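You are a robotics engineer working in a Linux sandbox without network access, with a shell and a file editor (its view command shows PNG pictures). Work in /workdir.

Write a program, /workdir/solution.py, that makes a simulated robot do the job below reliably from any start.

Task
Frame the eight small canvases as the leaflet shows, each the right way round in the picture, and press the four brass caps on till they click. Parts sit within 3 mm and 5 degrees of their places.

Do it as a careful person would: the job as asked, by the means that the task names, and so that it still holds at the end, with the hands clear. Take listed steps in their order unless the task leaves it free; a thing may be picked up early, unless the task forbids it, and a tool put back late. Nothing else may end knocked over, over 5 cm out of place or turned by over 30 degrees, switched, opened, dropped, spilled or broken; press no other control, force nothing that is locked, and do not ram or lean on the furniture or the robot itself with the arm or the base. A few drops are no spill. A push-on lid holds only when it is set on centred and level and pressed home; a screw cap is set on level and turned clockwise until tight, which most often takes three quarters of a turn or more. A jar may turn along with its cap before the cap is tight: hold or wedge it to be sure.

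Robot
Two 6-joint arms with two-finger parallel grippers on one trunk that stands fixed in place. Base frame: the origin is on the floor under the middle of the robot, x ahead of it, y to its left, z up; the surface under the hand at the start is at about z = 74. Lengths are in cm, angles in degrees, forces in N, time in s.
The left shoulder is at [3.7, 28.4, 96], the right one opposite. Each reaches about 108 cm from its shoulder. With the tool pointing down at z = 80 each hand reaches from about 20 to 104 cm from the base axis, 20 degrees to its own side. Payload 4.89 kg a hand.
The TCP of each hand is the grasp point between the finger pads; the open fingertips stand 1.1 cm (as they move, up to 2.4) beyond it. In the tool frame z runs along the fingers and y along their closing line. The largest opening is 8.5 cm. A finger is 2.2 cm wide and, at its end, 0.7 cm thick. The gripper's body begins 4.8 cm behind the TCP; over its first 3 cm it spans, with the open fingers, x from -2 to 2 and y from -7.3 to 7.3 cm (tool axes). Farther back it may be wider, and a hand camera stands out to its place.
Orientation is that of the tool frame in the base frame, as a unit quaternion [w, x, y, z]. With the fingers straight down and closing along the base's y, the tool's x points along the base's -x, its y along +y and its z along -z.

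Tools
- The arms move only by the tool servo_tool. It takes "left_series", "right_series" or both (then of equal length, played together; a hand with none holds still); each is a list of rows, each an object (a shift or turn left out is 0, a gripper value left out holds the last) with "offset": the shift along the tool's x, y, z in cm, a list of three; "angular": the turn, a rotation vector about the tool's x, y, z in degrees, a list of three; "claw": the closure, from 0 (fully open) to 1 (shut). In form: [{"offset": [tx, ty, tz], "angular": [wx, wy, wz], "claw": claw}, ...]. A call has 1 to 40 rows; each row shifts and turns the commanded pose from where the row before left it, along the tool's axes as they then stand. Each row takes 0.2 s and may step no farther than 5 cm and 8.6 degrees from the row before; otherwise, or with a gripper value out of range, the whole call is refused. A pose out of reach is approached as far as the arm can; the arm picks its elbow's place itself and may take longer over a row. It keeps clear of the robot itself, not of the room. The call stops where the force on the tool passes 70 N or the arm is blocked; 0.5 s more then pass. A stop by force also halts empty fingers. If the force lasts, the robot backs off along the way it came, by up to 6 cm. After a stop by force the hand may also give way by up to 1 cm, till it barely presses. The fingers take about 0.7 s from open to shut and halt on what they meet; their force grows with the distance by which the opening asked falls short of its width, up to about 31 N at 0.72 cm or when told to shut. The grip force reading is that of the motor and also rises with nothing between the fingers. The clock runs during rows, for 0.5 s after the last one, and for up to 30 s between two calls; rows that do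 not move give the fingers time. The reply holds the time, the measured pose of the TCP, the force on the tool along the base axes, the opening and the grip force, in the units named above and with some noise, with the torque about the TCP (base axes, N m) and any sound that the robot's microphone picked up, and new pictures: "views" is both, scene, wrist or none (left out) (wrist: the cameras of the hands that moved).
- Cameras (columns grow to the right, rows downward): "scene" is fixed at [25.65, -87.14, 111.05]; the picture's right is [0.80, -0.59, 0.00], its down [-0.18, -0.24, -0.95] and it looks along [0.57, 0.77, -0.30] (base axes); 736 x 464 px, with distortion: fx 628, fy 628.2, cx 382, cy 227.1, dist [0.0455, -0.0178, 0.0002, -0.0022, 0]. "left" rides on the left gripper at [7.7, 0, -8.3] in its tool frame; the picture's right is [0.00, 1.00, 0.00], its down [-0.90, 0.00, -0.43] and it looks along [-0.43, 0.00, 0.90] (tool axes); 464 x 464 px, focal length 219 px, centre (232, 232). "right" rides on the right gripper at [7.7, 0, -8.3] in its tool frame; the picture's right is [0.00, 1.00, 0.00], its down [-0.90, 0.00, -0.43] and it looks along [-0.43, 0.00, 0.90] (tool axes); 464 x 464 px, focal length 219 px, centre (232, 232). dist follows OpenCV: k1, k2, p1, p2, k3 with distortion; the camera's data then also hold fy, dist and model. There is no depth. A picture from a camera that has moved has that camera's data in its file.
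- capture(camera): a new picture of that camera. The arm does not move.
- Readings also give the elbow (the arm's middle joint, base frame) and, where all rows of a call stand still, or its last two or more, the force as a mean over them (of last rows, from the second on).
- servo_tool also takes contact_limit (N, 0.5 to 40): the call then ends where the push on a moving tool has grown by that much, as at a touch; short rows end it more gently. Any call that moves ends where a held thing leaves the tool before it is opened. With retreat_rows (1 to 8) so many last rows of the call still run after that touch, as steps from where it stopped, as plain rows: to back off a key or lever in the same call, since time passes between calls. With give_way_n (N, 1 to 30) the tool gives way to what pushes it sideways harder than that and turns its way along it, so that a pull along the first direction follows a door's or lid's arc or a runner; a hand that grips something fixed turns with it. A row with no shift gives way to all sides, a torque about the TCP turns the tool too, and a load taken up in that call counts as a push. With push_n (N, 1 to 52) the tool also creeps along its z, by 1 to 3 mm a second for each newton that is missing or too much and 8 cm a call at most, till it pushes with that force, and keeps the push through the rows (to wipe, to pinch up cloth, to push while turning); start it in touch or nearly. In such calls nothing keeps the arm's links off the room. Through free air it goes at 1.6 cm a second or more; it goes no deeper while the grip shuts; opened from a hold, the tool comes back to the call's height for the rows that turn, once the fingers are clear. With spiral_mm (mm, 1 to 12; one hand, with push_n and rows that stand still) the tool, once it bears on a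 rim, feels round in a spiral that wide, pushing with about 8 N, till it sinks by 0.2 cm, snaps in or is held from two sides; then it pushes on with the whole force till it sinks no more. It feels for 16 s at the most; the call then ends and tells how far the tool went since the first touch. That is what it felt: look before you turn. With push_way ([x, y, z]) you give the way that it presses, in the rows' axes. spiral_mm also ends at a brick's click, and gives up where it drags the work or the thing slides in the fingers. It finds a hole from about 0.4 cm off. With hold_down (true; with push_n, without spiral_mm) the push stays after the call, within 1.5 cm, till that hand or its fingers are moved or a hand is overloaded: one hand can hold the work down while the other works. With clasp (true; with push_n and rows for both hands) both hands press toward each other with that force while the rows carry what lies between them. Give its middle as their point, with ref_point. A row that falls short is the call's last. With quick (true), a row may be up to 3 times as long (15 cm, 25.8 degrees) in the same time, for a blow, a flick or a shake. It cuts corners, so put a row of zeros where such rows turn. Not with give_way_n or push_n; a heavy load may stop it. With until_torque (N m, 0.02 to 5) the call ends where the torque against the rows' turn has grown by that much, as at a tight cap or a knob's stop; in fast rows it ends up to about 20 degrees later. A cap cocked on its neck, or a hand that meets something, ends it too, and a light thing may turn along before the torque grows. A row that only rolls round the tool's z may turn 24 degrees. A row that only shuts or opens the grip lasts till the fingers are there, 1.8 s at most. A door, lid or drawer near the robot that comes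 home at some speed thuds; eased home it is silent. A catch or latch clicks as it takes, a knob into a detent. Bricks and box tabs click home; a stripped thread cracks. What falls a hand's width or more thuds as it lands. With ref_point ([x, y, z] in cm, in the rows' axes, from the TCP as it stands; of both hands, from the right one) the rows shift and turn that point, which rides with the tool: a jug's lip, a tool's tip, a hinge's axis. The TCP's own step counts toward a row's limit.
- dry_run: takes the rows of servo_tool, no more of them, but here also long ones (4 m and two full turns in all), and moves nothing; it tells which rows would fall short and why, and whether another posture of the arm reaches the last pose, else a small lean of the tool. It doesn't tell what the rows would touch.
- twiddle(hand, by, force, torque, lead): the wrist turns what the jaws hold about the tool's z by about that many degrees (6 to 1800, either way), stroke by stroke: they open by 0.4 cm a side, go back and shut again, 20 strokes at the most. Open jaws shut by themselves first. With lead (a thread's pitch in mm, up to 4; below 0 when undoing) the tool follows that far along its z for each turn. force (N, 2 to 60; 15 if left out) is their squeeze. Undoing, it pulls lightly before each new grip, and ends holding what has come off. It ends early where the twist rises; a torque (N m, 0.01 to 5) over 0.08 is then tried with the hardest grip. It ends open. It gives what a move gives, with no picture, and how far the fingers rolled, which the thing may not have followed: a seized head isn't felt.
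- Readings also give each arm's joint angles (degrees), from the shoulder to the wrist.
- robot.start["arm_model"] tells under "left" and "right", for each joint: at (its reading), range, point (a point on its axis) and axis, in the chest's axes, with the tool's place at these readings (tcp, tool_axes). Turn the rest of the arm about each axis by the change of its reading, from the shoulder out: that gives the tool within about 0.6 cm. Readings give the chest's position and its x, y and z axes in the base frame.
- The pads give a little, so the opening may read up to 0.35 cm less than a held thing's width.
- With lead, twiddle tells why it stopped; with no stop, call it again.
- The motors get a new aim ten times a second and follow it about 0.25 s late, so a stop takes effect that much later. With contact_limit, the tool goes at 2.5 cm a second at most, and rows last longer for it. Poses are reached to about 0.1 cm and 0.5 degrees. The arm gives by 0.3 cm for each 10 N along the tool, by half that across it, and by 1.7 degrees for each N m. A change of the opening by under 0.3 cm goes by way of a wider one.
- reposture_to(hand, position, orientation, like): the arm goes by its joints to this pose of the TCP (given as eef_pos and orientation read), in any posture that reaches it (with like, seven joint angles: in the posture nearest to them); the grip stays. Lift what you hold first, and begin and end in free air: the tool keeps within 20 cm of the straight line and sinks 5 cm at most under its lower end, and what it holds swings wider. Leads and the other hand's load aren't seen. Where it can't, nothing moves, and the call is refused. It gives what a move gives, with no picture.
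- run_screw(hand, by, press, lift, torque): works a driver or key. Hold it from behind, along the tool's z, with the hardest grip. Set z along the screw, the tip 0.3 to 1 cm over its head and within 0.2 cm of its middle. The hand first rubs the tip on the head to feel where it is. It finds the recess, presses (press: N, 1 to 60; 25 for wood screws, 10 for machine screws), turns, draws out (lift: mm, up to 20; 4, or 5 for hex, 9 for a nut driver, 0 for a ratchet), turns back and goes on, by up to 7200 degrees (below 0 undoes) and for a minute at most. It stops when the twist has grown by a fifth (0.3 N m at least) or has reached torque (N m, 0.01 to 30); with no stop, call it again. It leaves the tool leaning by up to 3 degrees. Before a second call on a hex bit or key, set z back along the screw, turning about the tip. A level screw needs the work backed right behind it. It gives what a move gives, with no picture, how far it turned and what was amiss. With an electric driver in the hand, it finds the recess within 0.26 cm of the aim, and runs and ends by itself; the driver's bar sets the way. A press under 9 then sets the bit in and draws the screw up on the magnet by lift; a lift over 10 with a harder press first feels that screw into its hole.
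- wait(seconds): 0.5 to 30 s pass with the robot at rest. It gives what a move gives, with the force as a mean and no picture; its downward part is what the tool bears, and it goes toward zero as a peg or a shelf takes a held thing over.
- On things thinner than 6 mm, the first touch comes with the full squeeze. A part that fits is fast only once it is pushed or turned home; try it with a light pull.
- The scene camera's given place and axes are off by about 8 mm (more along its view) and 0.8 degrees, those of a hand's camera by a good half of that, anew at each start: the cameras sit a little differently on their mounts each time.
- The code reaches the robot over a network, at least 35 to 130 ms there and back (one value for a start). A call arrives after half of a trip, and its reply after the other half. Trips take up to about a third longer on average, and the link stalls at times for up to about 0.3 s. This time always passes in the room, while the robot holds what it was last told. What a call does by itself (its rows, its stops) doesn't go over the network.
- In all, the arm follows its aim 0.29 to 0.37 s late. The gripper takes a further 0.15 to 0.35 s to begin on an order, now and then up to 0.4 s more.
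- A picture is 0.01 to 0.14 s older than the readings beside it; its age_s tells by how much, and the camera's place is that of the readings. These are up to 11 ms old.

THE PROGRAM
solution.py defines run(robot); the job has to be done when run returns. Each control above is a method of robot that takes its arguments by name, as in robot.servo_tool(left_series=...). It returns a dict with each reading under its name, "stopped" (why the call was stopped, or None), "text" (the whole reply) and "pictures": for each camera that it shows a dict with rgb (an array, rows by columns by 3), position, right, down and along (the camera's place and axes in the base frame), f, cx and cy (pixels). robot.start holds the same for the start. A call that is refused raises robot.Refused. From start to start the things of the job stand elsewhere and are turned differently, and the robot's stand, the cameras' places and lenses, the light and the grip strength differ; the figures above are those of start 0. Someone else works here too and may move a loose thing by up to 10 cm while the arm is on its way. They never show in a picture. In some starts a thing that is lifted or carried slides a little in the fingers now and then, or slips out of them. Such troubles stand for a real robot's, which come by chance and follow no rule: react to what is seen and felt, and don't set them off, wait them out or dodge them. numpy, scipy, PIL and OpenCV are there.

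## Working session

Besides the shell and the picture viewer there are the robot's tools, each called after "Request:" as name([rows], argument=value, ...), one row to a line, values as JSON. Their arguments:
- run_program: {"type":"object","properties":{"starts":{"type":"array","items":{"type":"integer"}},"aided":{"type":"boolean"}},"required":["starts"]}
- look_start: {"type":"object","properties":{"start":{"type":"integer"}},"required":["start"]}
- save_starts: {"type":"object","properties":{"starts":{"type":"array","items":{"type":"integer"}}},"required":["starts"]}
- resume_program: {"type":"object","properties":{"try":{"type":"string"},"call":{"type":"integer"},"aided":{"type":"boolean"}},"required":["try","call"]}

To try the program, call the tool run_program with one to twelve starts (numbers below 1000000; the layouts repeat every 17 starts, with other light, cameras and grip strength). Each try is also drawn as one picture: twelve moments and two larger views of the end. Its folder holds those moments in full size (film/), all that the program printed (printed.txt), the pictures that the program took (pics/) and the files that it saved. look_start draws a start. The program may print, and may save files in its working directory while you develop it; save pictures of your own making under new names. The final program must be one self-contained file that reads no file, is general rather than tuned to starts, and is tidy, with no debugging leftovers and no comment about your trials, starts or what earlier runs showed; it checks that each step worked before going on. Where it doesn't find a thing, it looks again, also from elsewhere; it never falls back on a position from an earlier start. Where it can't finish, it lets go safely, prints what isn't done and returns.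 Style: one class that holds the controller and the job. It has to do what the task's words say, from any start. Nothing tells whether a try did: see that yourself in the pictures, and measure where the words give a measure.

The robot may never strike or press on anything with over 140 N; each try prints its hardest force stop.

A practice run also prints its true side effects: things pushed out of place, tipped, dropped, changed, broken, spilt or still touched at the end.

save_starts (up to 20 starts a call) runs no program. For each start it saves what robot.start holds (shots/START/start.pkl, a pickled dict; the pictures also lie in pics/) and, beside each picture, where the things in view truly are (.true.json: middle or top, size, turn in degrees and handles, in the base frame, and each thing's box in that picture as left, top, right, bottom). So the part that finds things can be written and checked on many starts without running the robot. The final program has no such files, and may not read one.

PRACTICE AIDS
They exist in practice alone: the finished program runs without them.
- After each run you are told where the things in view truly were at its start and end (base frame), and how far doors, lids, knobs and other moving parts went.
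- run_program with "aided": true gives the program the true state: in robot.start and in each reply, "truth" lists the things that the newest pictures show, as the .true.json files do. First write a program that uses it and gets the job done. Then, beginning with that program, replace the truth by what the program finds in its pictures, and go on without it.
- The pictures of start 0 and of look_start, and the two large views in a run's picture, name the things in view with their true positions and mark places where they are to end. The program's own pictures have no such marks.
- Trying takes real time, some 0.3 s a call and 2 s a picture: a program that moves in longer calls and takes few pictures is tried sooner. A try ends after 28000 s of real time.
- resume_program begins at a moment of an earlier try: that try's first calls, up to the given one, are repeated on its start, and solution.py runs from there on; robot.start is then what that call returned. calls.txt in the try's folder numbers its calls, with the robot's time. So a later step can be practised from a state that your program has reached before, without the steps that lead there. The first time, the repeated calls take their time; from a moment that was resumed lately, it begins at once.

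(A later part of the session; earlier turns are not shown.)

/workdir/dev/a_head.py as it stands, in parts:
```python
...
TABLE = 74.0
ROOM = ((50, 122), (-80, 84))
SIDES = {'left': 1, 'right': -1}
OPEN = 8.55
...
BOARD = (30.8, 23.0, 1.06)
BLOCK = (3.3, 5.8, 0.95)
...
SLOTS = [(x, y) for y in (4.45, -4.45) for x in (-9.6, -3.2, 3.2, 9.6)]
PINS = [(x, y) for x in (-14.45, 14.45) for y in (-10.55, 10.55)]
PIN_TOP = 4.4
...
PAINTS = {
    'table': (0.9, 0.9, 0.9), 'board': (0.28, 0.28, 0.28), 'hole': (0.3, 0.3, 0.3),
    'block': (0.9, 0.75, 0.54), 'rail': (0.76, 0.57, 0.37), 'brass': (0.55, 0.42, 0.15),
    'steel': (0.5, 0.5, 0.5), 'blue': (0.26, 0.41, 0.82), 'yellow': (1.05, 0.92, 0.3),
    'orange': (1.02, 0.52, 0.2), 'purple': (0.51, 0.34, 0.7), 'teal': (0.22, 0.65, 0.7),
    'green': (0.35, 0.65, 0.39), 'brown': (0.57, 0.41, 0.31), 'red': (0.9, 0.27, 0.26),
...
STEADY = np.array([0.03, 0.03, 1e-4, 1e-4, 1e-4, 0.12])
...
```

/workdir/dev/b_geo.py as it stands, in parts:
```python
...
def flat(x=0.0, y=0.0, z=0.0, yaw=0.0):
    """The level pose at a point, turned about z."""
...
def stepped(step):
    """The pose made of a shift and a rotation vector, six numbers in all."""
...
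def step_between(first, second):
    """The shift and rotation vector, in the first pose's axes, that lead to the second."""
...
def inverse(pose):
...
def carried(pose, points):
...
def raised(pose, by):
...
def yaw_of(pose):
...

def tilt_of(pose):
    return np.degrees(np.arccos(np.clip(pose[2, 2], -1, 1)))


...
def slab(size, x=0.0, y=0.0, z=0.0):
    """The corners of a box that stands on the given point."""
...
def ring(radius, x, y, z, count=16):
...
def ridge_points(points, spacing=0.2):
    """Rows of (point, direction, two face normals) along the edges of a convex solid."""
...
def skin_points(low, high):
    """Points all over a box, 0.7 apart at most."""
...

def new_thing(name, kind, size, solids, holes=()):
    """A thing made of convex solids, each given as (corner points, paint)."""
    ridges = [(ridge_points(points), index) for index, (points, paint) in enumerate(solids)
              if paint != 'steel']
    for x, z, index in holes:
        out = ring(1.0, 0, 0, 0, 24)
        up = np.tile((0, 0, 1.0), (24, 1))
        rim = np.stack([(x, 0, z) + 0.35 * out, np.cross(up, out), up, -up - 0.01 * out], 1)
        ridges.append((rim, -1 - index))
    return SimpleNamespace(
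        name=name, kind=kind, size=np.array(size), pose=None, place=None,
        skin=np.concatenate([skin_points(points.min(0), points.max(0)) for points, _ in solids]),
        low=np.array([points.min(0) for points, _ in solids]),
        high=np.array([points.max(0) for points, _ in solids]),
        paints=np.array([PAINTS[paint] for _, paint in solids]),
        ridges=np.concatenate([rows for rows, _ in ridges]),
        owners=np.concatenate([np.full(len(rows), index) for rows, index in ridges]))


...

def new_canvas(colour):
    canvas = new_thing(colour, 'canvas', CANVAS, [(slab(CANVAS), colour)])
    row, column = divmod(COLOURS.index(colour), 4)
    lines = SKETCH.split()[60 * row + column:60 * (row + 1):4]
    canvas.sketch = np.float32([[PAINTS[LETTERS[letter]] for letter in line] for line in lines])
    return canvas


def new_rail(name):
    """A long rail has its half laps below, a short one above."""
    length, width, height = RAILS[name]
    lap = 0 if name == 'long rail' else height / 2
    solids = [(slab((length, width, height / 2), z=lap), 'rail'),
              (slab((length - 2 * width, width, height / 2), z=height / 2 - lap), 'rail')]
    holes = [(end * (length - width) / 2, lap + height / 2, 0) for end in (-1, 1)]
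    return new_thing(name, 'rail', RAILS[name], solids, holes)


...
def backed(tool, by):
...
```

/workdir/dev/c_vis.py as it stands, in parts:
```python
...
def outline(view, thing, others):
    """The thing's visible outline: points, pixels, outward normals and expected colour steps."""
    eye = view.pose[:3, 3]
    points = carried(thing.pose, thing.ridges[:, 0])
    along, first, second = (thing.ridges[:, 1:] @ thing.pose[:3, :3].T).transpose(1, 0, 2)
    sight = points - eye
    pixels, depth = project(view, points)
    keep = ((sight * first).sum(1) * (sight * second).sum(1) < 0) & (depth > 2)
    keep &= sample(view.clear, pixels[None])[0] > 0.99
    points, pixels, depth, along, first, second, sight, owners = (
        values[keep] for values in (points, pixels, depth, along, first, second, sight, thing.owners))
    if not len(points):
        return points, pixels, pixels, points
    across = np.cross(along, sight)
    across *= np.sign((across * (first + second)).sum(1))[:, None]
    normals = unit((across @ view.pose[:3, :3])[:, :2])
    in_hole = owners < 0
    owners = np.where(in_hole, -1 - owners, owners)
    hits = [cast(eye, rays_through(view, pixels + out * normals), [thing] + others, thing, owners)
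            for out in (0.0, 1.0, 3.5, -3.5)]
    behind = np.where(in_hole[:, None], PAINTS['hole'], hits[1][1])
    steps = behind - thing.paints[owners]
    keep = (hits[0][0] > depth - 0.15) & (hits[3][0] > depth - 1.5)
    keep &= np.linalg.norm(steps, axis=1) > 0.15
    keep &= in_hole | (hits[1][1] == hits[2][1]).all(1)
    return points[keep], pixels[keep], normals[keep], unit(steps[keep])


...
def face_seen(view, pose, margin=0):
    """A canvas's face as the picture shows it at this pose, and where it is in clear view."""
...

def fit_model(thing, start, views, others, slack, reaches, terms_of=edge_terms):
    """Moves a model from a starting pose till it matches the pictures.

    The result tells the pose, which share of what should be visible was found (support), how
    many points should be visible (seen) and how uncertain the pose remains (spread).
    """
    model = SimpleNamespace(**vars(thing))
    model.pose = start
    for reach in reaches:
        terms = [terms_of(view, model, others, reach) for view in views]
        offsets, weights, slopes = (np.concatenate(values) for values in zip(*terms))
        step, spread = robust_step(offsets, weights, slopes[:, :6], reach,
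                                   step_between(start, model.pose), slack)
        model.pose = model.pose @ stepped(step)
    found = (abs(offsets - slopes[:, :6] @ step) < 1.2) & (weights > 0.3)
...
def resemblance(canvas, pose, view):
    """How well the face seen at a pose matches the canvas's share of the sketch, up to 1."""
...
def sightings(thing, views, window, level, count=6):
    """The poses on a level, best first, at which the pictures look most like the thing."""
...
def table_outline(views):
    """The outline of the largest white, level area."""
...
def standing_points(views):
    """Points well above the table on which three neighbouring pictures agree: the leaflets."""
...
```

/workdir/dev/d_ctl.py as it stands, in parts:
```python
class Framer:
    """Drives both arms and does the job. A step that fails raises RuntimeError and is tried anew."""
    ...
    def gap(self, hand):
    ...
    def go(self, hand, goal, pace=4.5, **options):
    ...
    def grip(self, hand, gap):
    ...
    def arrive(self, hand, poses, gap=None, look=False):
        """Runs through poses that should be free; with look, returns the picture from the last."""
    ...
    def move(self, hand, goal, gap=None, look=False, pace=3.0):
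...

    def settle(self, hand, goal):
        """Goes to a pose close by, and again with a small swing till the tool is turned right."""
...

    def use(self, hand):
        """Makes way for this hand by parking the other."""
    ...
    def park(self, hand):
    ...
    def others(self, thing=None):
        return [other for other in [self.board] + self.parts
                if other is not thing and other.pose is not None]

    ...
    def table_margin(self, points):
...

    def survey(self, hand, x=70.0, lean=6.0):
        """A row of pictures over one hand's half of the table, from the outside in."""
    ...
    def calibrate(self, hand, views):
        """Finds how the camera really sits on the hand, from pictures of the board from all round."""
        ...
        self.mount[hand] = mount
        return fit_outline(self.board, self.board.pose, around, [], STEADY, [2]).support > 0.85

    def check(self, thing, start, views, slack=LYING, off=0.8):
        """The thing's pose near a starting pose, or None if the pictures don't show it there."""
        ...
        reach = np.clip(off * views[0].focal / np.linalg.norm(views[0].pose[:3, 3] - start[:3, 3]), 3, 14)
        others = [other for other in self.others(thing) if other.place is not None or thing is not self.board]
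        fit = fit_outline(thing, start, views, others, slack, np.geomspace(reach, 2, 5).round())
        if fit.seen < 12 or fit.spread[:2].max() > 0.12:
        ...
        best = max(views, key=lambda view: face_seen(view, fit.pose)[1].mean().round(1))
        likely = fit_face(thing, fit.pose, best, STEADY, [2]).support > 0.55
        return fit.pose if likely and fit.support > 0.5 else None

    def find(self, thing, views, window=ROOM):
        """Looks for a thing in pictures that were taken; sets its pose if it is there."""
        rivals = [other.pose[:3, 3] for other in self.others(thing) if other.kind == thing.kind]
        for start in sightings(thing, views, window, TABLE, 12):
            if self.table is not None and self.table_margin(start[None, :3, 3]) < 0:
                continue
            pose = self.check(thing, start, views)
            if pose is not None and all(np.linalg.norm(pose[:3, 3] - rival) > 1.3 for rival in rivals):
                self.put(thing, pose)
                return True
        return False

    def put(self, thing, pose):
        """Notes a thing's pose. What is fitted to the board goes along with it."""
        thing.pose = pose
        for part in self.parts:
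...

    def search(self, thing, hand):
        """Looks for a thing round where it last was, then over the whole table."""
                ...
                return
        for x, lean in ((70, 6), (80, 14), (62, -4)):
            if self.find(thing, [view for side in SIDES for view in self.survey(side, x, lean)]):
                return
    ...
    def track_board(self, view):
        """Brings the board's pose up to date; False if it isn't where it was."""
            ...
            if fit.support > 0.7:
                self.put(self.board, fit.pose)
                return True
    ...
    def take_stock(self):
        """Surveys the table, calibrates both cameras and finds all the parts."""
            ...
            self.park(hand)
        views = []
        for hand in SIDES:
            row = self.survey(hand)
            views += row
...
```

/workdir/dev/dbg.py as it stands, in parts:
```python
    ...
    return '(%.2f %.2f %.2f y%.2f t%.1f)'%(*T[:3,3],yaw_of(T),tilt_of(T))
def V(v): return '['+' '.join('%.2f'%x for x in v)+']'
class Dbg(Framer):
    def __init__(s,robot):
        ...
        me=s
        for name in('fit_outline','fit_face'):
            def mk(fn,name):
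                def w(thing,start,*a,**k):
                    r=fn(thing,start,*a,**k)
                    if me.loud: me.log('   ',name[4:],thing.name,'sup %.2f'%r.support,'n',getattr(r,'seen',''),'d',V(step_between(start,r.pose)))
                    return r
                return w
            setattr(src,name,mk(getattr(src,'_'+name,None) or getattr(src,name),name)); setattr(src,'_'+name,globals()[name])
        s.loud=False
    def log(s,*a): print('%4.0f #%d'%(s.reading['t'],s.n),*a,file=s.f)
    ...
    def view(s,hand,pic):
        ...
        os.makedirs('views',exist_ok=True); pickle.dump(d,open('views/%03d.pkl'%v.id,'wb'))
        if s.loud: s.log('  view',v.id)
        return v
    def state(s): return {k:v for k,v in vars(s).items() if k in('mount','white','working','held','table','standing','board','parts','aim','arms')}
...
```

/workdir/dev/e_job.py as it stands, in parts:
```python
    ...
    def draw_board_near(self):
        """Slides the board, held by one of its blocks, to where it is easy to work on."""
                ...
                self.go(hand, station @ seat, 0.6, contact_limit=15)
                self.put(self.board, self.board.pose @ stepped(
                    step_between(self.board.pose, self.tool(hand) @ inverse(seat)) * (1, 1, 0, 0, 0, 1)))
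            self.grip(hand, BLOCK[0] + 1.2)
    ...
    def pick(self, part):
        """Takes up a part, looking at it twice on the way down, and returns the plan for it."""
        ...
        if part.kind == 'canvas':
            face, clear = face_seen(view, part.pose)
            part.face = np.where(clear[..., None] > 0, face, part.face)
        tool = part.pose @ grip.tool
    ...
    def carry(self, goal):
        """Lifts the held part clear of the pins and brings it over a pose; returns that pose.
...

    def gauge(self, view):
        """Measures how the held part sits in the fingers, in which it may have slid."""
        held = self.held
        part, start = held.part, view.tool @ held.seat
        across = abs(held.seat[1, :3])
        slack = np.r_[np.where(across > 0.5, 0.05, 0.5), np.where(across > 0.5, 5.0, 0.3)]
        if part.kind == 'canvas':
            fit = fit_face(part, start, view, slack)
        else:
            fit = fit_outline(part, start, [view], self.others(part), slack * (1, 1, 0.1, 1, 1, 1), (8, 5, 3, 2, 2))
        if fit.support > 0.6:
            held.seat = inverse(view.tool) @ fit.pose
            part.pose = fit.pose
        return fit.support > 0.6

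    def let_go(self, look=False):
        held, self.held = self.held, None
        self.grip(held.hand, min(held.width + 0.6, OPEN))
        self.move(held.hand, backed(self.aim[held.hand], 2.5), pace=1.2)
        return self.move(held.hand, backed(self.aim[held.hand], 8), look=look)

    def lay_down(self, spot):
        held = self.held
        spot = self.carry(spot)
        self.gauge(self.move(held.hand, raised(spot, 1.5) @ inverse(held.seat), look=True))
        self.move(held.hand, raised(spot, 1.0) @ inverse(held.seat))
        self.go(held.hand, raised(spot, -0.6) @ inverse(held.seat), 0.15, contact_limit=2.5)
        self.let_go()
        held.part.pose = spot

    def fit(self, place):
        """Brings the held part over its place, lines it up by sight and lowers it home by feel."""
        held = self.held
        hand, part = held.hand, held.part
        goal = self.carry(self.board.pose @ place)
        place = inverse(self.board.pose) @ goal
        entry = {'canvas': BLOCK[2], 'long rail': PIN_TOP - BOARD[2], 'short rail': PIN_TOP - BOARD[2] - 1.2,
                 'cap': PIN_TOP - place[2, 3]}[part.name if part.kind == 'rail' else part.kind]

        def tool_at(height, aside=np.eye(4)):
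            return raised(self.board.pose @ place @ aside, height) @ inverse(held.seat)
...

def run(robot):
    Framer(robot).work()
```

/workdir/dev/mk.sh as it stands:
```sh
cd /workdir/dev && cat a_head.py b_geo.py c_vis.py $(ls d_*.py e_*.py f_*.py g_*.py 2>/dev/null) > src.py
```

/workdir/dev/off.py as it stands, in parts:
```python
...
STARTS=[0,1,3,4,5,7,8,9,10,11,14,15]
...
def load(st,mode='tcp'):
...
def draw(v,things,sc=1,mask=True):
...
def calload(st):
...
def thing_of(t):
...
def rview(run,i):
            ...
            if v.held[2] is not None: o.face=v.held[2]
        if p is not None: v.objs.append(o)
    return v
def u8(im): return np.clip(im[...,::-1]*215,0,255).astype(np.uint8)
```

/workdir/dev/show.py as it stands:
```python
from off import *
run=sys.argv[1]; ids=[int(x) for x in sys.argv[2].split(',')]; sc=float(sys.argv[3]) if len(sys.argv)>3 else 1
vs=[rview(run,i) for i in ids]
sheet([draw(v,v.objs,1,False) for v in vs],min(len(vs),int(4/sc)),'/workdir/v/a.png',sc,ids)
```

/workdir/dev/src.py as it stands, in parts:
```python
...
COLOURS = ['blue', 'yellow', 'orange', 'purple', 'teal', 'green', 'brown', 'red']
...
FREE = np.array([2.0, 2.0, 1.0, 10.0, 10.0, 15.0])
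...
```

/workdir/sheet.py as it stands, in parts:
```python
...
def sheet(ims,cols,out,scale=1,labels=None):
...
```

```bash
cd /workdir/dev; python3 - <<'E'
s=open('b_geo.py').read()
a=s.index('def new_thing'); b=s.index('def new_canvas')
s=s[:a]+'''def new_thing(name, kind, size, solids, holes=(), screens=()):
    """A thing made of convex solids, each given as (corner points, paint).

    Holes are (x, z) of their rims in the first solid. Screens are further solids whose edges
    are not used to find the thing.
    """
    ridges = [(ridge_points(points), index) for index, (points, _) in enumerate(solids)]
    for x, z in holes:
        out = ring(1.0, 0, 0, 0, 24)
        up = np.tile((0, 0, 1.0), (24, 1))
        ridges.append((np.stack([(x, 0, z) + 0.35 * out, np.cross(up, out), up, -up - 0.01 * out], 1), -1))
    solids = [*solids, *screens]
    return SimpleNamespace(
        name=name, kind=kind, size=np.array(size), solids=solids, pose=None, place=None,
        skin=np.concatenate([skin_points(points.min(0), points.max(0)) for points, _ in solids]),
        low=np.array([points.min(0) for points, _ in solids]),
        high=np.array([points.max(0) for points, _ in solids]),
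        paints=np.array([PAINTS[paint] for _, paint in solids]),
        ridges=np.concatenate([rows for rows, _ in ridges]),
        owners=np.concatenate([np.full(len(rows), index) for rows, index in ridges]))


def new_board(pose=None, fitted=()):
    """The board with its blocks and pins and the parts that are fitted to it."""
    length, width, height = BLOCK
    solids = [(slab(BOARD), 'board')]
    for x, y in SLOTS:
        foot = slab((length, width, height - 0.3), x, y, BOARD[2])
        crown = slab((length - 0.33, width - 0.33, height), x, y, BOARD[2])
        solids.append((np.r_[foot, crown], 'block'))
    screens = [(slab((0.55, 0.55, PIN_TOP - BOARD[2]), x, y, BOARD[2]), 'steel') for x, y in PINS]
    for part in fitted:
        (solids if part.kind == 'rail' else screens).extend(
            (carried(part.place, points), paint) for points, paint in part.solids)
    board = new_thing('board', 'board', BOARD, solids, screens=screens)
    crisp = (board.owners == 0) | (board.ridges[:, 0, 2] > BOARD[2] + height - 0.31)
    board.pose, board.ridges, board.owners = pose, board.ridges[crisp], board.owners[crisp]
    return board


'''+s[b:]
s=s.replace("holes = [(end * (length - width) / 2, lap + height / 2, 0) for end in (-1, 1)]","holes = [(end * (length - width) / 2, lap + height / 2) for end in (-1, 1)]")
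open('b_geo.py','w').write(s)
s=open('c_vis.py').read()
s=s.replace("owners = np.where(in_hole, -1 - owners, owners)","owners = np.maximum(owners, 0)")
open('c_vis.py','w').write(s)

s=open('d_ctl.py').read()
s=s.replace('fit_outline','fit_model')
a=s.index('    def settle'); b=s.index('    def use(')
s=s[:a]+s[b:]
s=s.replace('''        return [other for other in [self.board] + self.parts
                if other is not thing and other.pose is not None]''','''        """The board and the loose parts, as far as their poses are known."""
        return [other for other in [self.board] + self.parts
                if other is not thing and other.pose is not None and other.place is None]''')
s=s.replace('''        others = [other for other in self.others(thing) if other.place is not None or thing is not self.board]
        fit = fit_model(thing, start, views, others, slack, np.geomspace(reach, 2, 5).round())''','''        fit = fit_model(thing, start, views, self.others(thing), slack, np.geomspace(reach, 2, 5).round())''')
s=s.replace('''        likely = fit_face(thing, fit.pose, best, STEADY, [2]).support > 0.55
        return fit.pose if likely and fit.support > 0.5 else None''','''        return fit.pose if fit.support > 0.5 and resemblance(thing, fit.pose, best) > 0.45 else None''')
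a=s.index('    def find('); b=s.index('    def search(')
s=s[:a]+'''    def find(self, thing, views, window=ROOM):
        """Looks for a thing in pictures that were taken; sets its pose if it is there."""
        rivals = [other.pose[:3, 3] for other in self.others(thing) if other.kind == thing.kind]
        for start in sightings(thing, views, window, TABLE, 12):
            if self.table_margin(start[None, :3, 3]) < 0:
                continue
            if thing is self.board and start[:3, 0] @ thing.pose[:3, 0] < 0:
                start = start @ flat(yaw=180)
            pose = self.check(thing, start, views)
            if pose is not None and all(np.linalg.norm(pose[:3, 3] - rival) > 1.3 for rival in rivals):
                thing.pose = pose
                return True
        return False

'''+s[b:]
s=s.replace("for x, lean in ((70, 6), (80, 14), (62, -4)):\n            if self.find(thing, [view for side in SIDES for view in self.survey(side, x, lean)]):","for x, lean in SURVEYS:\n            if self.find(thing, [view for side in SIDES for view in self.survey(side, x, lean)]):")
s=s.replace("self.put(self.board, fit.pose)","self.board.pose = fit.pose")
s=s.replace("def survey(self, hand, x=70.0, lean=6.0):","def survey(self, hand, x, lean):")
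a=s.index('        views = []\n        for hand in SIDES:\n            row')
s=s[:a]+'''        for x, lean in SURVEYS:
            rows = {hand: self.survey(hand, x, lean) for hand in SIDES}
            views = rows['left'] + rows['right']
            self.board.pose, = sightings(self.board, views, ROOM, TABLE, 1) or [None]
            if self.board.pose is not None and all(self.calibrate(hand, rows[hand]) for hand in ('right', 'left')):
                break
        else:
            raise RuntimeError('the board was not found')
        self.table = table_outline(views)
        self.standing = standing_points(views)
        for part in self.parts:
            self.find(part, views)
'''
open('d_ctl.py','w').write(s)
s=open('a_head.py').read()
s=s.replace("SIDES = {","SURVEYS = ((70, 6), (78, 14), (62, -4))\nSIDES = {")
open('a_head.py','w').write(s)

s=open('e_job.py').read()
s=s.replace('''                self.put(self.board, self.board.pose @ stepped(
                    step_between(self.board.pose, self.tool(hand) @ inverse(seat)) * (1, 1, 0, 0, 0, 1)))''','''                self.board.pose = levelled(self.tool(hand) @ inverse(seat), TABLE)''')
s=s.replace('''            face, clear = face_seen(view, part.pose)
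            part.face = np.where(clear[..., None] > 0, face, part.face)''','''            part.face = face_seen(view, part.pose)''')
a=s.index('    def gauge(')
s=s[:a]+'''    def gauge(self, view):
        """Measures how the held part sits in the fingers, between whose pads it may have slid."""
        held = self.held
        part, start = held.part, view.tool @ held.seat
        across = abs(held.seat[1, :3]) > 0.5
        slack = np.r_[np.where(across, 0.1, 0.6), np.where(across, 6.0, 0.6)]
        if part.kind == 'canvas':
            fit = fit_model(part, start, [view], [], slack, (12, 6, 3, 2), brush_terms)
        else:
            fit = fit_model(part, start, [view], self.others(part), slack, (8, 5, 3, 2, 2))
        if fit.support > 0.6 and part.kind != 'cap':
            held.seat = held.seat @ stepped(step_between(start, fit.pose) * np.r_[~across, across])
            part.pose = view.tool @ held.seat
        return fit.support > 0.6

    def let_go(self):
        """Opens the fingers, backs off and returns a picture from there."""
        held, self.held = self.held, None
        self.grip(held.hand, min(held.width + 0.6, OPEN))
        self.move(held.hand, backed(self.aim[held.hand], 2.5), pace=1.2)
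        return self.move(held.hand, backed(self.aim[held.hand], 8), look=True)

    def lay_down(self, spot):
        held = self.held
        spot = self.carry(spot)
        self.gauge(self.move(held.hand, raised(spot, 1.5) @ inverse(held.seat), look=True))
        self.move(held.hand, raised(spot, 1.0) @ inverse(held.seat))
        self.go(held.hand, raised(spot, -0.6) @ inverse(held.seat), 0.15, contact_limit=2.5)
        self.let_go()
        held.part.pose = spot

    def line_up(self, goal):
        """Brings the held part to a pose close by, anew if the arm lands it too far aside."""
        held = self.held
        ends = slab(held.part.size * (1, 0, 0))
        tool = goal @ inverse(held.seat)
        self.move(held.hand, tool)
        for _ in range(5):
            if np.linalg.norm((carried(held.part.pose, ends) - carried(goal, ends))[:, :2], axis=1).max() < 0.06:
                return
            self.arrive(held.hand, [raised(tool, 0.12) @ flat(yaw=0.7), tool])

    def fit(self, place):
        """Brings the held part over its place, lines it up by sight and lowers it home by feel."""
        held = self.held
        hand, part = held.hand, held.part
        place = inverse(self.board.pose) @ self.carry(self.board.pose @ place)
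        entry = BLOCK[2] if part.kind == 'canvas' else PIN_TOP - place[2, 3] - part.low[0, 2]
        for attempt in range(10):
            view = self.move(hand, raised(self.board.pose @ place, entry + 0.7) @ inverse(held.seat), look=True)
            self.gauge(view)
            if not self.track_board(view):
                self.move(hand, raised(self.aim[hand], 6))
                self.search(self.board, hand)
                self.carry(self.board.pose @ place)
                continue
            radius, angle = 0.05 * np.sqrt(max(attempt - 1, 0)), 2.4 * attempt
            goal = flat(radius * np.cos(angle), radius * np.sin(angle)) @ self.board.pose @ place
            self.line_up(raised(goal, entry + 0.35))
            if self.press(goal) if part.kind == 'cap' else self.lower(goal, entry):
                return place
        raise RuntimeError('it would not go home')

    def lower(self, goal, entry):
        """Lowers the held part over its block or pins; True if it got to the bottom."""
        held = self.held
        tool = goal @ inverse(held.seat)
        touch = 4 if held.part.kind == 'canvas' else 1.2
        if self.go(held.hand, raised(tool, entry - 0.5), 0.08, contact_limit=touch):
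            return False
        self.go(held.hand, raised(tool, -0.5), 0.2, contact_limit=5)
        return held.part.pose[2, 3] - goal[2, 3] < 0.3

    def press(self, goal):
        held = self.held
        tool = goal @ inverse(held.seat)
        self.go(held.hand, raised(tool, -0.3), 0.08, contact_limit=3)
        self.go(held.hand, raised(tool, -1.3), 0.1, contact_limit=30)
        return 'click' in self.reading['text']

    def accept(self, part, place, view):
        """Checks by sight that a part that was let go sits in its place, and notes it as fitted."""
        self.track_board(view)
        if part.kind != 'cap':
            pose = self.check(part, self.board.pose @ place, [view], SEATED, 0.3)
            if pose is None:
                raise RuntimeError('it is not in its place')
            place = levelled(inverse(self.board.pose) @ pose, place[2, 3])
        part.place = place
        self.board = new_board(self.board.pose, [other for other in self.parts if other.place is not None])

    def recover(self):
        hand = self.working
        if self.held:
            raise RuntimeError('still holding')
        if hand and self.aim[hand][2, 3] < TABLE + 11:
            self.grip(hand, max(self.gap(hand), 1) + 0.8)
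            self.move(hand, backed(self.aim[hand], 8))

    def mount_part(self, part):
        for _ in range(6):
            try:
                if part.pose is None:
                    self.search(part, self.working)
                plan = self.pick(part)
                if plan.spot is not None:
                    self.lay_down(plan.spot)
                    continue
                place = self.fit(plan.place)
                self.accept(part, place, self.let_go())
                return True
            except RuntimeError as trouble:
                print(f'{part.name}: {trouble}')
                self.recover()
        return False

    def work(self):
        self.take_stock()
        self.board.pose = self.board.pose @ flat(yaw=0 if self.board.pose[0, 1] > 0 else 180)
        self.draw_board_near()
        self.finish()

    def finish(self):
        for part in self.parts:
            if part.place is None and not self.mount_part(part):
                break
        self.park(self.working)


def run(robot):
    Framer(robot).work()
'''
open('e_job.py','w').write(s)
s=open('b_geo.py').read()
s=s.replace('''def tilt_of(''','''def levelled(pose, z):
    return flat(*pose[:2, 3], z, yaw_of(pose))


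def tilt_of(''')
open('b_geo.py','w').write(s)
s=open('a_head.py').read()
s=s.replace("LYING = ","SEATED = np.array([0.2, 0.2, 0.2, 1.0, 1.0, 1.0])\nLYING = ")
open('a_head.py','w').write(s)

s=open('dbg.py').read()
a=s.index("        for name in('fit_outline'"); b=s.index("        s.loud=False")
s=s[:a]+'''        def w(thing,start,*a,**k):
            r=fit_model(thing,start,*a,**k)
            if me.loud and not(thing.name=='board' and r.support>.9 and abs(step_between(start,r.pose)).max()<.06): me.log('    fit','brush' if len(a)>4 else '',thing.name,'v%d'%a[0][0].id,'sup %.2f'%r.support,'n',r.seen,'d',V(step_between(start,r.pose)))
            return r
        src.fit_model=w
'''+s[b:]
s=s.replace("        if s.loud: s.log('  view',v.id)\n","")
s=s.replace("def V(v): return '['+' '.join('%.2f'%x for x in v)+']'","def V(v): return '['+' '.join(('%.2f'%x).replace('-0.00','0').replace('0.00','0').replace('0.','.') if abs(x)<10 else '%.1f'%x for x in v)+']'")
a=s.index("def run(robot)")
s=s[:a]+'''def run(robot):
    d=Dbg(robot)
    try:
        if robot.start['t']>1:
            f=open('/workdir/dev/resume.txt').read().split()[0]; vars(d).update(pickle.load(open(f,'rb'))); d.n=int(f.split('_')[-1][:-4]); d.loud=True
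            import importlib, exp; getattr(exp,'go',lambda d:d.finish())(d)
        else: d.work()
    except Exception: d.log(traceback.format_exc()); print(traceback.format_exc()[-600:])
    d.log('END real %.0fs cpu %.0fs'%(time.time()-d.t0,time.process_time()))
'''
open('dbg.py','w').write(s)
open('exp.py','w').write('')
s=open('off.py').read()
s=s.replace("        if p is not None: v.objs.append(o)\n","        if p is not None: v.objs.append(o)\n    v.all=v.objs; v.objs=[new_board(v.all[0].pose,[o for o in v.all if o.place is not None])]+[o for o in v.all[1:] if o.place is None] if v.all else []\n")
open('off.py','w').write(s)
E
sh mk.sh; cat t_find.py; cat /workdir/solution.py
```

```text
from off import *
ON=np.array([2,2,.001,.001,.001,15])
WIN=((56,118),(-70,76))
for st in STARTS[int(sys.argv[1])::2]:
    V,T,b=calload(st); truth=[thing_of(t) for t in T]
    vs=V['left'][:5]+V['right'][:5]; out=[]; t0=time.time()
    for th in [new_board(),new_rail('long rail'),new_rail('short rail'),new_cap()]+[new_canvas(c) for c in COLOURS]:
        s=th.name[:5]+':'
        for p,sc in sightings(th,vs,WIN,TABLE,6 if th.kind in('cap','rail') else 2):
            f=fit_outline(th,p,vs,[],ON,(6,4,2,2))
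            good=[np.linalg.norm(f.pose[:2,3]-t.pose[:2,3])<.25 and (th.kind!='canvas' or abs(wrapped(yaw_of(f.pose)-yaw_of(t.pose)))<3) for t in truth if t.name==th.name]
            s+=' %s%d/%d'%('*' if any(good) else '',sc*100,f.support*100)
            if th.kind=='canvas':
                v=max(vs,key=lambda v:face_seen(v,f.pose)[1].mean()-np.linalg.norm(v.pose[:3,3]-f.pose[:3,3])/100)
                s+='/%d,%d'%tuple(100*fit_face(th,f.pose@flat(yaw=a),v,ON,(2,)).support for a in(0,180))
        out.append(s)
    print(st,' | '.join(out),'%.0fs'%(time.time()-t0))
import sys; sys.path.insert(0,'/workdir/dev')
from dbg import run
```

```bash
cd /workdir/dev; cat > t_find.py <<'E'
from off import *
for st in STARTS[int(sys.argv[1])::2]:
    V,T,b=calload(st); truth=[thing_of(t) for t in T]
    vs=V['left'][:5]+V['right'][:5]; out=[]; t0=time.time()
    for v in vs: v.pose=v.given
    p=sightings(b,vs,ROOM,TABLE,1)[0]; e=step_between(b.pose,p); out.append('board %.1f %.1f %.1f'%(e[0],e[1],(e[5]+90)%180-90))
    V,T,b=calload(st); vs=V['left'][:5]+V['right'][:5]
    for t in truth:
        if t.kind!='canvas': continue
        v=max(vs,key=lambda v:face_seen(v,t.pose)[1].mean()-np.linalg.norm(v.pose[:3,3]-t.pose[:3,3])/100)
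        wrong=max(resemblance(new_canvas(c),t.pose@flat(yaw=a),v) for c in COLOURS for a in (0,180) if c!=t.name)
        out.append('%s %d/%d/%d'%(t.name[:3],100*resemblance(t,t.pose,v),100*resemblance(t,t.pose@flat(yaw=180),v),100*wrong))
    print(st,' '.join(out),'%.0fs'%(time.time()-t0))
E
python3 t_find.py 0 & python3 t_find.py 1; wait
```

```text
0 board 0.3 -0.3 0.3 blu 92/3/42 yel 93/0/41 ora 82/-2/48 pur 92/-4/34 tea 85/-3/30 gre 92/3/15 bro 93/-1/35 red 94/41/3 2s
3 board 0.6 -0.4 1.6 blu 94/7/40 yel 95/-2/41 ora 79/0/45 pur 88/0/31 tea 83/-6/29 gre 93/5/12 bro 94/-1/41 red 93/37/3 2s
5 board -0.0 -0.0 -1.2 blu 94/5/41 yel 95/-2/41 ora 72/-1/43 pur 90/-5/33 tea 80/-2/30 gre 92/4/16 bro 94/-2/39 red 93/39/2 2s
8 board -0.2 0.1 0.5 blu 93/6/40 yel 95/-2/42 ora 77/0/44 pur 91/-4/34 tea 83/-2/29 gre 92/4/16 bro 93/0/35 red 95/58/1 2s
10 board -0.1 0.2 0.1 blu 94/4/41 yel 94/-4/41 ora 79/-3/47 pur 90/-6/32 tea 80/-1/29 gre 94/5/5 bro 94/0/38 red 95/43/2 3s
14 board -0.0 0.5 0.5 blu 94/5/42 yel 95/-2/40 ora 75/-2/43 pur 92/-5/34 tea 83/-1/31 gre 94/5/9 bro 94/0/38 red 95/46/2 3s
1 board 0.2 -0.1 0.1 blu 94/5/42 yel 94/-3/42 ora 78/2/40 pur 89/-6/30 tea 78/-1/30 gre 94/5/8 bro 94/-1/36 red 95/53/1 3s
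4 board 0.1 -0.2 -0.1 blu 94/5/42 yel 94/-4/39 ora 75/3/40 pur 91/-6/34 tea 83/0/30 gre 93/4/15 bro 95/-1/38 red 95/47/2 3s
7 board -0.0 -0.4 -0.3 blu 94/3/41 yel 94/-3/39 ora 69/4/35 pur 89/-7/30 tea 85/-1/29 gre 94/3/9 bro 95/-1/39 red 94/44/3 2s
9 board 0.0 -0.3 0.4 blu 94/7/41 yel 94/0/41 ora 77/-3/46 pur 91/-2/34 tea 85/-1/30 gre 93/6/3 bro 94/0/39 red 94/43/3 2s
11 board 0.0 -0.3 -0.4 blu 94/5/42 yel 95/-3/41 ora 79/0/43 pur 92/-3/34 tea 84/-2/30 gre 92/4/14 bro 92/1/34 red 92/33/4 3s
15 board 0.0 -0.5 -0.0 blu 94/4/41 yel 94/-4/41 ora 79/0/44 pur 89/-7/32 tea 79/-6/31 gre 93/5/12 bro 95/0/38 red 96/49/3 3s
```

Request:
run_program(starts=[0], aided=true)

```text
start 0: the program ran to its end; ended at 338 s after 145 calls; force stops 0; side effects: none; picture: runs/011_start0/film.png
truly, at the start (base frame, cm): backing board middle [81.3, -1.7, 76.2], turned -88.0 degrees; blue mini canvas middle [76.7, 50.5, 74.8], turned -102.0 degrees; yellow mini canvas middle [70.0, 21.1, 74.8], turned -154.0 degrees; orange mini canvas middle [92.0, 33.7, 74.8], turned 83.0 degrees; purple mini canvas middle [82.1, 18.7, 74.8], turned 86.0 degrees; teal mini canvas middle [93.6, 23.0, 74.8], turned -74.0 degrees; green mini canvas middle [66.3, 50.7, 74.8], turned -116.0 degrees; brown mini canvas middle [77.9, 41.0, 74.8], turned -63.0 degrees; red mini canvas middle [81.2, 30.7, 74.8], turned -99.0 degrees; long frame rail middle [82.0, -22.1, 75.2], turned 2.0 degrees; long frame rail middle [80.8, -28.0, 75.2], turned -1.0 degrees; short frame rail middle [77.5, -35.0, 75.2], turned -5.0 degrees; short frame rail middle [73.4, -46.7, 75.2], turned -141.0 degrees; corner cap middle [92.7, -31.9, 74.8], turned -74.0 degrees; corner cap middle [88.1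, -42.2, 74.8], turned -53.0 degrees; corner cap middle [109.0, -34.3, 74.8], turned 73.0 degrees
truly, at the end (base frame, cm): backing board middle [78.4, -4.0, 76.2], turned -88.0 degrees; blue mini canvas middle [82.5, 5.8, 75.9], turned -89.0 degrees; yellow mini canvas middle [82.8, -0.7, 75.9], turned -88.0 degrees; orange mini canvas middle [82.9, -7.1, 75.9], turned -89.0 degrees; purple mini canvas middle [83.2, -13.5, 75.9], turned -88.0 degrees; teal mini canvas middle [93.6, 23.0, 74.8], turned -74.0 degrees; green mini canvas middle [66.3, 50.7, 74.8], turned -116.0 degrees; brown mini canvas middle [77.9, 41.0, 74.8], turned -63.0 degrees; red mini canvas middle [81.2, 30.7, 74.8], turned -99.0 degrees; long frame rail middle [82.0, -22.1, 75.2], turned 2.0 degrees; long frame rail middle [80.8, -28.0, 75.2], turned -1.0 degrees; short frame rail middle [77.5, -35.0, 75.2], turned -5.0 degrees; short frame rail middle [73.4, -46.7, 75.2], turned -141.0 degrees; corner cap middle [92.7, -31.9, 74.8], turned -74.0 degrees; corner cap middle [88.1, -42.2, 74.8], turned -53.0 degrees; corner cap middle [109.0, -34.3, 74.8], turned 73.0 degrees
blue: it is not in its place
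blue: no grip reaches it
blue: no grip reaches it
blue: no grip reaches it
blue: no grip reaches it
blue: no grip reaches it
```

```bash
cd /workdir; cat runs/011_start0/log.txt | cut -c1-220
```

```text
  45 #19 calib right True [-.01 .05 .07 .33 .11 -.11] (81.33 -1.68 74.00 y91.81 t0.0) TRUE [81.3, -1.7] z74.0 y-88.0 t0
  71 #27 calib left True [-.32 .43 .57 -.25 .63 .36] (81.33 -1.67 74.00 y91.83 t0.0) TRUE [81.3, -1.7] z74.0 y-88.0 t0
  71 #27 stock; standing 137 missing []
  71 #27 station (81.33 -1.67 74.00 y-88.17 t0.0) -> (78.33 -3.67 74.00 y-88.17 t0.0)
 104 #30   servo {'contact_limit': 5} left -0.06 err [-.15 .09 .06 -.11 -.23 -.10] F [-0.5, -0.4, 0.2] T [-0.04, 0.0, 0.0] gap 4.71 []
 106 #31   servo {}  err [0 0 0 0 0 0] F [-0.1, -1.07, 0.24] T [-0.02, 0.15, -0.09] gap 3.36 []
 108 #32   servo {'contact_limit': 15} left -0.05 err [-.15 .09 .05 -.12 .23 0] F [1.0, 0.7, -2.4] T [0.12, 0.2, 0.08] gap 3.36 []
 111 #34     fit  board v24 sup 1.00 n 451 d [-.01 -.10 0 0 0 .07]
 111 #34 ===== purple
 111 #34 plan purple (82.13 18.69 74.00 y86.01 t0.0) left (270, -12, 0) place (9.60 4.45 1.06 y0.00 t0.0) spot None 0.3s
 114 #35     fit  purple v25 sup 0.98 n 124 d [.01 .05 0 0 0 .06]
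 116 #36     fit  purple v26 sup 0.98 n 140 d [.01 -.07 0 0 0 -.12]
 118 #38   servo {'contact_limit': 5} left 0.04 err [.03 0 -.03 -.17 .18 .20] F [0.8, 0.0, 0.3] T [0.03, 0.0, 0.01] gap 6.72 []
 121 #39   servo {}  err [0 0 0 0 0 0] F [0.11, 0.08, 0.07] T [-0.01, 0.0, -0.01] gap 5.1 []
 129 #42     fit brush purple v27 sup 1.00 n 78 d [.01 .02 0 .04 .01 0]
 139 #49   servo {'contact_limit': 4} left -0.05 err [-.05 0 .04 .25 -.08 .12] F [0.0, 0.1, -0.3] T [-0.01, 0.01, 0.01] gap 5.1 []
 141 #50   servo {'contact_limit': 5} left 0.56 err [.12 -.03 -.55 .13 .03 .10] F [0.2, 0.7, 1.3] T [-0.05, -0.02, -0.02] gap 5.1 ['stopped in row 5 (left hand): TOUCH; the commanded pose now ']
 141 #50 let go (9.56 4.46 1.12 y-0.07 t0.2)
 146 #53 released purple (83.14 -12.99 75.12 y-88.14 t0.2) TRUE [83.2, -13.0] z75.1 y-88.0 t0 board (78.36 -3.58 74.00 y-88.07 t0.0)
 146 #53     fit  board v28 sup 1.00 n 406 d [0 .01 0 0 0 .09]
 146 #53     fit  purple v28 sup 1.00 n 124 d [-.02 .01 -.09 .03 0 -.15]
 146 #53 ===== orange
 146 #53 plan orange (91.99 33.68 74.00 y83.34 t0.0) left (270, -6, 0) place (3.20 4.45 1.06 y0.00 t0.0) spot None 0.4s
 152 #54     fit  orange v29 sup 1.00 n 140 d [0 .03 0 0 0 -.14]
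 154 #55     fit  orange v30 sup 1.00 n 140 d [0 -.06 0 0 0 .13]
 156 #57   servo {'contact_limit': 5} left -0.07 err [0 0 .07 -.12 -.25 -.03] F [-0.7, 1.0, 0.0] T [0.03, 0.02, 0.0] gap 6.72 []
 159 #58   servo {}  err [0 0 0 0 0 0] F [-0.02, 0.18, -0.03] T [0.06, -0.04, 0.02] gap 5.11 []
 167 #61     fit brush orange v31 sup 1.00 n 70 d [0 .03 0 .43 .01 -.04]
 167 #61     fit  board v31 sup 0.82 n 113 d [.01 .02 0 0 0 -.01]
 176 #67   servo {'contact_limit': 4} left -0.05 err [0 -.06 .05 -.18 -.28 -.40] F [0.2, 0.4, -0.7] T [-0.02, -0.01, 0.02] gap 5.11 []
 178 #68   servo {'contact_limit': 5} left 0.57 err [.03 -.02 -.57 -.07 -.05 -.39] F [0.5, -0.6, 1.9] T [0.04, -0.07, 0.02] gap 5.11 ['stopped in row 5 (left hand): TOUCH; the commanded pose now ']
 178 #68 let go (3.18 4.42 1.13 y0.39 t0.1)
 182 #71 released orange (82.93 -6.62 75.13 y-87.60 t0.1) TRUE [82.9, -6.7] z75.1 y-88.0 t0 board (78.40 -3.60 74.00 y-87.98 t0.0)
 182 #71     fit  board v32 sup 1.00 n 347 d [.10 .01 0 0 0 -.06]
 182 #71     fit  orange v32 sup 1.00 n 140 d [-.04 -.14 -.14 .20 .01 .23]
 182 #71 ===== yellow
 182 #71 plan yellow (70.05 21.05 74.00 y-154.13 t0.0) left (90, 0, 0) place (-3.20 4.45 1.06 y0.00 t0.0) spot None 0.6s
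 188 #72     fit  yellow v33 sup 0.93 n 140 d [.01 -.01 0 0 0 -.15]
 189 #73     fit  yellow v34 sup 0.91 n 140 d [.02 -.02 0 0 0 .20]
 192 #75   servo {'contact_limit': 5} left 0.02 err [-.07 .15 -.02 -.04 .16 -.07] F [-0.2, -0.4, 0.3] T [0.01, 0.04, 0.02] gap 6.71 []
 194 #76   servo {}  err [0 0 0 0 0 0] F [0.04, -0.1, -0.1] T [0.0, -0.01, 0.04] gap 5.09 []
 200 #79     fit brush yellow v35 sup 1.00 n 70 d [-.02 .02 .02 0 -.03 .08]
 207 #84   servo {'contact_limit': 4} left -0.02 err [-.03 -.03 .02 .11 -.04 -.16] F [-0.3, 0.1, 0.2] T [-0.01, 0.01, -0.03] gap 5.09 []
 209 #85   servo {'contact_limit': 5} left 0.53 err [-.01 -.09 -.53 0 -.05 -.05] F [-0.1, 0.9, 0.1] T [0.03, 0.0, -0.02] gap 5.09 ['stopped in row 5 (left hand): TOUCH; the commanded pose now ']
 209 #85 let go (-3.11 4.47 1.09 y0.05 t0.0)
 214 #88 released yellow (82.80 -0.45 75.09 y-88.05 t0.0) TRUE [82.8, -0.6] z75.1 y-88.0 t0 board (78.44 -3.71 74.00 y-88.10 t0.0)
 214 #88     fit  board v36 sup 0.74 n 450 d [.16 -.04 0 0 0 -.20]
 214 #88     fit  yellow v36 sup 0.98 n 140 d [.07 .09 -.02 .14 .03 .23]
 214 #88 ===== blue
 214 #88 plan blue (76.74 50.46 74.00 y-102.27 t0.0) left (90, 0, 0) place (-9.60 4.45 1.06 y0.00 t0.0) spot None 0.4s
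 218 #89     fit  blue v37 sup 0.78 n 140 d [0 .04 0 0 0 -.06]
 220 #90     fit  blue v38 sup 0.71 n 140 d [.01 0 0 0 0 -.01]
 222 #92   servo {'contact_limit': 5} left -0.01 err [.03 .05 .01 .14 .22 -.05] F [0.0, 0.2, 0.1] T [-0.04, 0.01, -0.01] gap 6.74 []
 225 #93   servo {}  err [0 0 0 0 0 0] F [-0.04, -0.06, -0.08] T [-0.01, 0.0, -0.02] gap 5.1 []
 231 #96     fit brush blue v39 sup 1.00 n 70 d [0 -.01 .01 -.03 .04 -.03]
 231 #96     fit  board v39 sup 0.96 n 146 d [-.02 -.09 0 0 0 .09]
 238 #101   servo {'contact_limit': 4} left -0.01 err [-.05 .02 .01 .23 -.52 .07] F [3.5, -1.8, 1.2] T [-0.03, -0.09, -0.1] gap 5.1 []
 240 #102   servo {'contact_limit': 5} left 0.55 err [-.08 .02 -.55 .11 -.07 .07] F [1.5, -0.5, 1.4] T [0.01, 0.08, -0.12] gap 5.1 ['stopped in row 5 (left hand): TOUCH; the commanded pose now ']
 240 #102 let go (-9.62 4.54 1.11 y-0.07 t0.1)
 245 #105 released blue (82.55 5.90 75.11 y-88.28 t0.1) TRUE [82.5, 5.8] z75.1 y-89.0 t0 board (78.32 -3.86 74.00 y-88.21 t0.0)
 245 #105     fit  board v40 sup 0.71 n 329 d [.08 .08 0 0 0 -.11]
 245 #105     fit  blue v40 sup 0.40 n 140 d [-.02 .06 -.11 -.22 0 -.18]
 245 #105 RECOVER RuntimeError('it is not in its place')
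 245 #105 plan blue (82.55 5.90 75.11 y-88.28 t0.1) left (0, 0, 0) place (-9.60 4.45 1.06 y0.00 t0.0) spot None 0.6s
 249 #106     fit  blue v41 sup 0.48 n 123 d [.36 .03 0 0 0 -4.75]
 250 #107 SEARCH blue (82.55 5.90 75.11 y-88.28 t0.1) TRUE [82.5, 5.8] z75.1 y-89.0 t0
 255 #109     fit  blue v42 sup 0.45 n 136 d [-.14 -.17 0 0 0 1.59]
 255 #109     fit  blue v43 sup 0.19 n 231 d [.38 .32 0 0 0 15.7]
 278 #120     fit  blue v48 sup 0.34 n 309 d [.11 .11 0 0 0 1.78]
 278 #120     fit  blue v47 sup 0.99 n 410 d [.35 1.09 0 0 0 -4.29]
 278 #120     fit  blue v44 sup 0.24 n 361 d [.94 -.13 0 0 0 1.36]
 278 #120     fit  blue v44 sup 0.27 n 325 d [.87 .55 0 0 0 8.14]
 306 #132     fit  blue v58 sup 0.32 n 339 d [.10 -.19 0 0 0 1.65]
 306 #132     fit  blue v57 sup 0.99 n 492 d [.11 .61 0 0 0 5.55]
 306 #132     fit  blue v54 sup 0.39 n 519 d [-.82 .09 0 0 0 6.50]
 306 #132     fit  blue v54 sup 0.42 n 484 d [.31 .40 0 0 0 -2.14]
 332 #144     fit  blue v68 sup 0.71 n 205 d [.19 -.15 0 0 0 1.37]
 332 #144 found blue (83.35 5.81 74.00 y-88.63 t0.0) TRUE [82.5, 5.8] z75.1 y-89.0 t0
 332 #144 RECOVER RuntimeError('no grip reaches it')
 332 #144 RECOVER RuntimeError('no grip reaches it')
 332 #144 RECOVER RuntimeError('no grip reaches it')
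 332 #144 RECOVER RuntimeError('no grip reaches it')
 332 #144 RECOVER RuntimeError('no grip reaches it')
 338 #145 END real 502s cpu 41s
```

```bash
cd /workdir/runs; for d in 008_*; do echo $d $(stat -c %y $d/solution.py | cut -c12-19) $(stat -c %y $d/pics/$(ls $d/pics | head -1) | cut -c12-19) $(stat -c %y $d/shots.pkl | cut -c12-19) $(wc -l < $d/calls.txt); done; cd ../dev; python3 show.py 011 32,36,39,40 1; ls -la --time-style=full-iso ../runs/011_start0/views | awk '{print $7,$9}' | cut -c1-8,19- | tr '\n' ' '
```

```text
008_start0 16:41:15 00:00:00 16:43:11 36
008_start1 16:41:48 00:00:00 16:43:28 32
008_start10 16:40:22 00:00:00 16:42:16 32
008_start11 16:40:23 00:00:00 16:42:10 32
008_start14 16:41:49 00:00:00 16:43:28 32
008_start15 16:40:22 00:00:00 16:42:14 32
008_start3 16:40:23 00:00:00 16:42:08 32
008_start4 16:41:13 00:00:00 16:42:53 32
008_start5 16:41:49 00:00:00 16:43:27 32
008_start7 16:41:13 00:00:00 16:42:49 32
008_start8 16:41:42 00:00:00 16:43:20 32
008_start9 16:41:13 00:00:00 16:42:52 32
  17:30:45 . 17:31:11 .. 17:22:35 000.pkl 17:22:37 001.pkl 17:22:38 002.pkl 17:22:40 003.pkl 17:22:42 004.pkl 17:22:47 005.pkl 17:22:49 006.pkl 17:22:51 007.pkl 17:22:53 008.pkl 17:22:55 009.pkl 17:22:59 010.pkl 17:23:03 011.pkl 17:23:07 012.pkl 17:23:11 013.pkl 17:23:15 014.pkl 17:23:19 015.pkl 17:23:39 016.pkl 17:23:44 017.pkl 17:23:50 018.pkl 17:23:56 019.pkl 17:24:02 020.pkl 17:24:06 021.pkl 17:25:05 022.pkl 17:25:10 023.pkl 17:25:29 024.pkl 17:25:34 025.pkl 17:25:39 026.pkl 17:26:08 027.pkl 17:26:38 028.pkl 17:26:46 029.pkl 17:26:49 030.pkl 17:27:11 031.pkl 17:27:34 032.pkl 17:27:39 033.pkl 17:27:41 034.pkl 17:27:55 035.pkl 17:28:19 036.pkl 17:28:24 037.pkl 17:28:27 038.pkl 17:28:40 039.pkl 17:28:58 040.pkl 17:29:02 041.pkl 17:29:05 042.pkl 17:29:08 043.pkl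 17:29:11 044.pkl 17:29:13 045.pkl 17:29:16 046.pkl 17:29:18 047.pkl 17:29:21 048.pkl 17:29:26 049.pkl 17:29:29 050.pkl 17:29:32 051.pkl 17:29:34 052.pkl 17:29:37 053.pkl 17:29:45 054.pkl 17:29:48 055.pkl 17:29:50 056.pkl 17:29:53 057.pkl 17:29:55 058.pkl 17:30:01 059.pkl 17:30:04 060.pkl 17:30:06 061.pkl 17:30:09 062.pkl 17:30:11 063.pkl 17:30:19 064.pkl 17:30:22 065.pkl 17:30:24 066.pkl 17:30:27 067.pkl 17:30:29 068.pkl 17:30:34 069.pkl 17:30:37 070.pkl 17:30:39 071.pkl 17:30:42 072.pkl 17:30:45 073.pkl 
```

View /workdir/v/a.png

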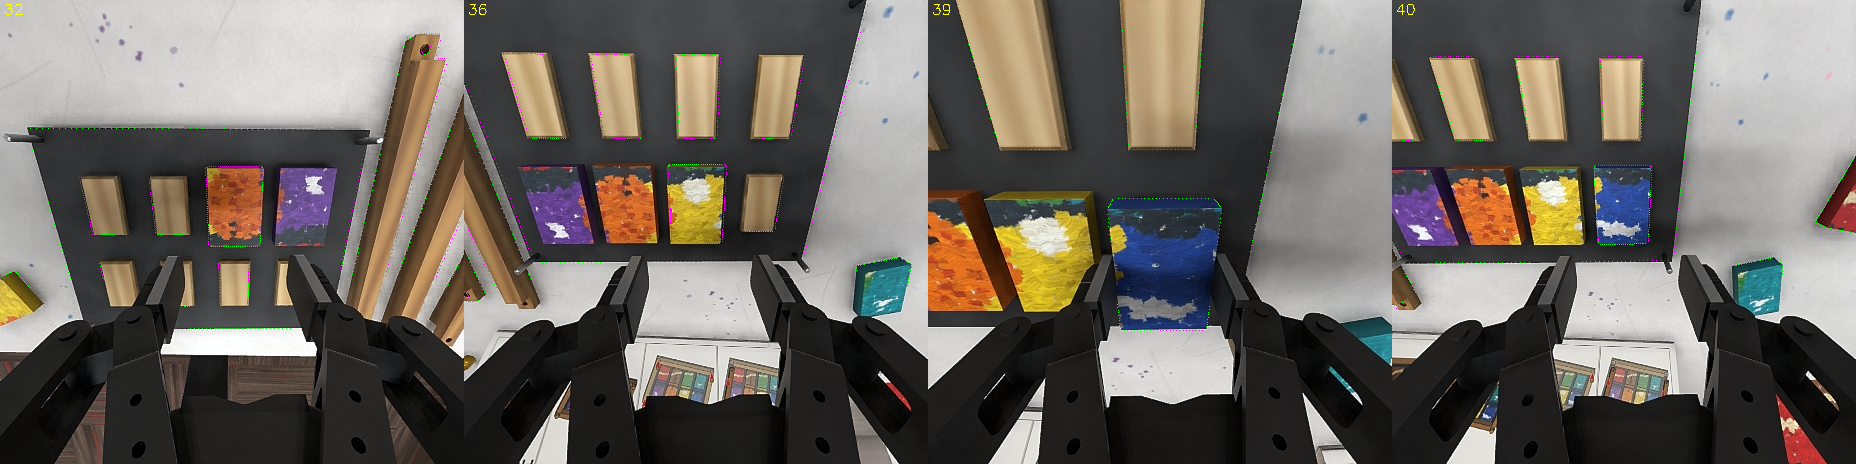

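```bash
cd /workdir/dev; cat > t_tr.py <<'E'
from off import *
run=sys.argv[1]; ims=[]
for i in map(int,sys.argv[2].split(',')):
    v=rview(run,i); b=v.objs[0]; o=v.objs[1:]
    for sl,re in((STEADY,(4,3,2,2)),(5*STEADY,(6,4,3,2,2)),(FREE,(6,4,3,2,2,2))):
        f=fit_model(b,b.pose,[v],o,sl,re); print(i,step_between(b.pose,f.pose),round(f.support,2),f.seen,f.spread)
    b.pose=fit_model(b,b.pose,[v],o,5*STEADY,(6,4,3,2,2)).pose; ims.append(draw(v,v.objs,2,False))
sheet(ims,2,'/workdir/v/a.png')
E
python3 t_tr.py 011 36,40
```

```text
36 [ 0.16  -0.041  0.     0.    -0.    -0.202] 0.74 450 [0.007 0.007 0.    0.    0.    0.044]
36 [ 0.173 -0.046  0.     0.    -0.    -0.269] 0.73 449 [0.006 0.007 0.    0.    0.    0.044]
36 [ 0.172 -0.048  0.003  0.152 -0.023 -0.272] 0.71 449 [0.009 0.007 0.011 0.112 0.078 0.047]
40 [ 0.08   0.079  0.     0.    -0.    -0.111] 0.71 329 [0.008 0.008 0.    0.    0.    0.059]
40 [ 0.092  0.086  0.     0.    -0.    -0.202] 0.69 328 [0.008 0.008 0.    0.    0.    0.06 ]
40 [ 0.094  0.084  0.01   0.108  0.001 -0.217] 0.67 328 [0.009 0.009 0.016 0.142 0.12  0.062]
```

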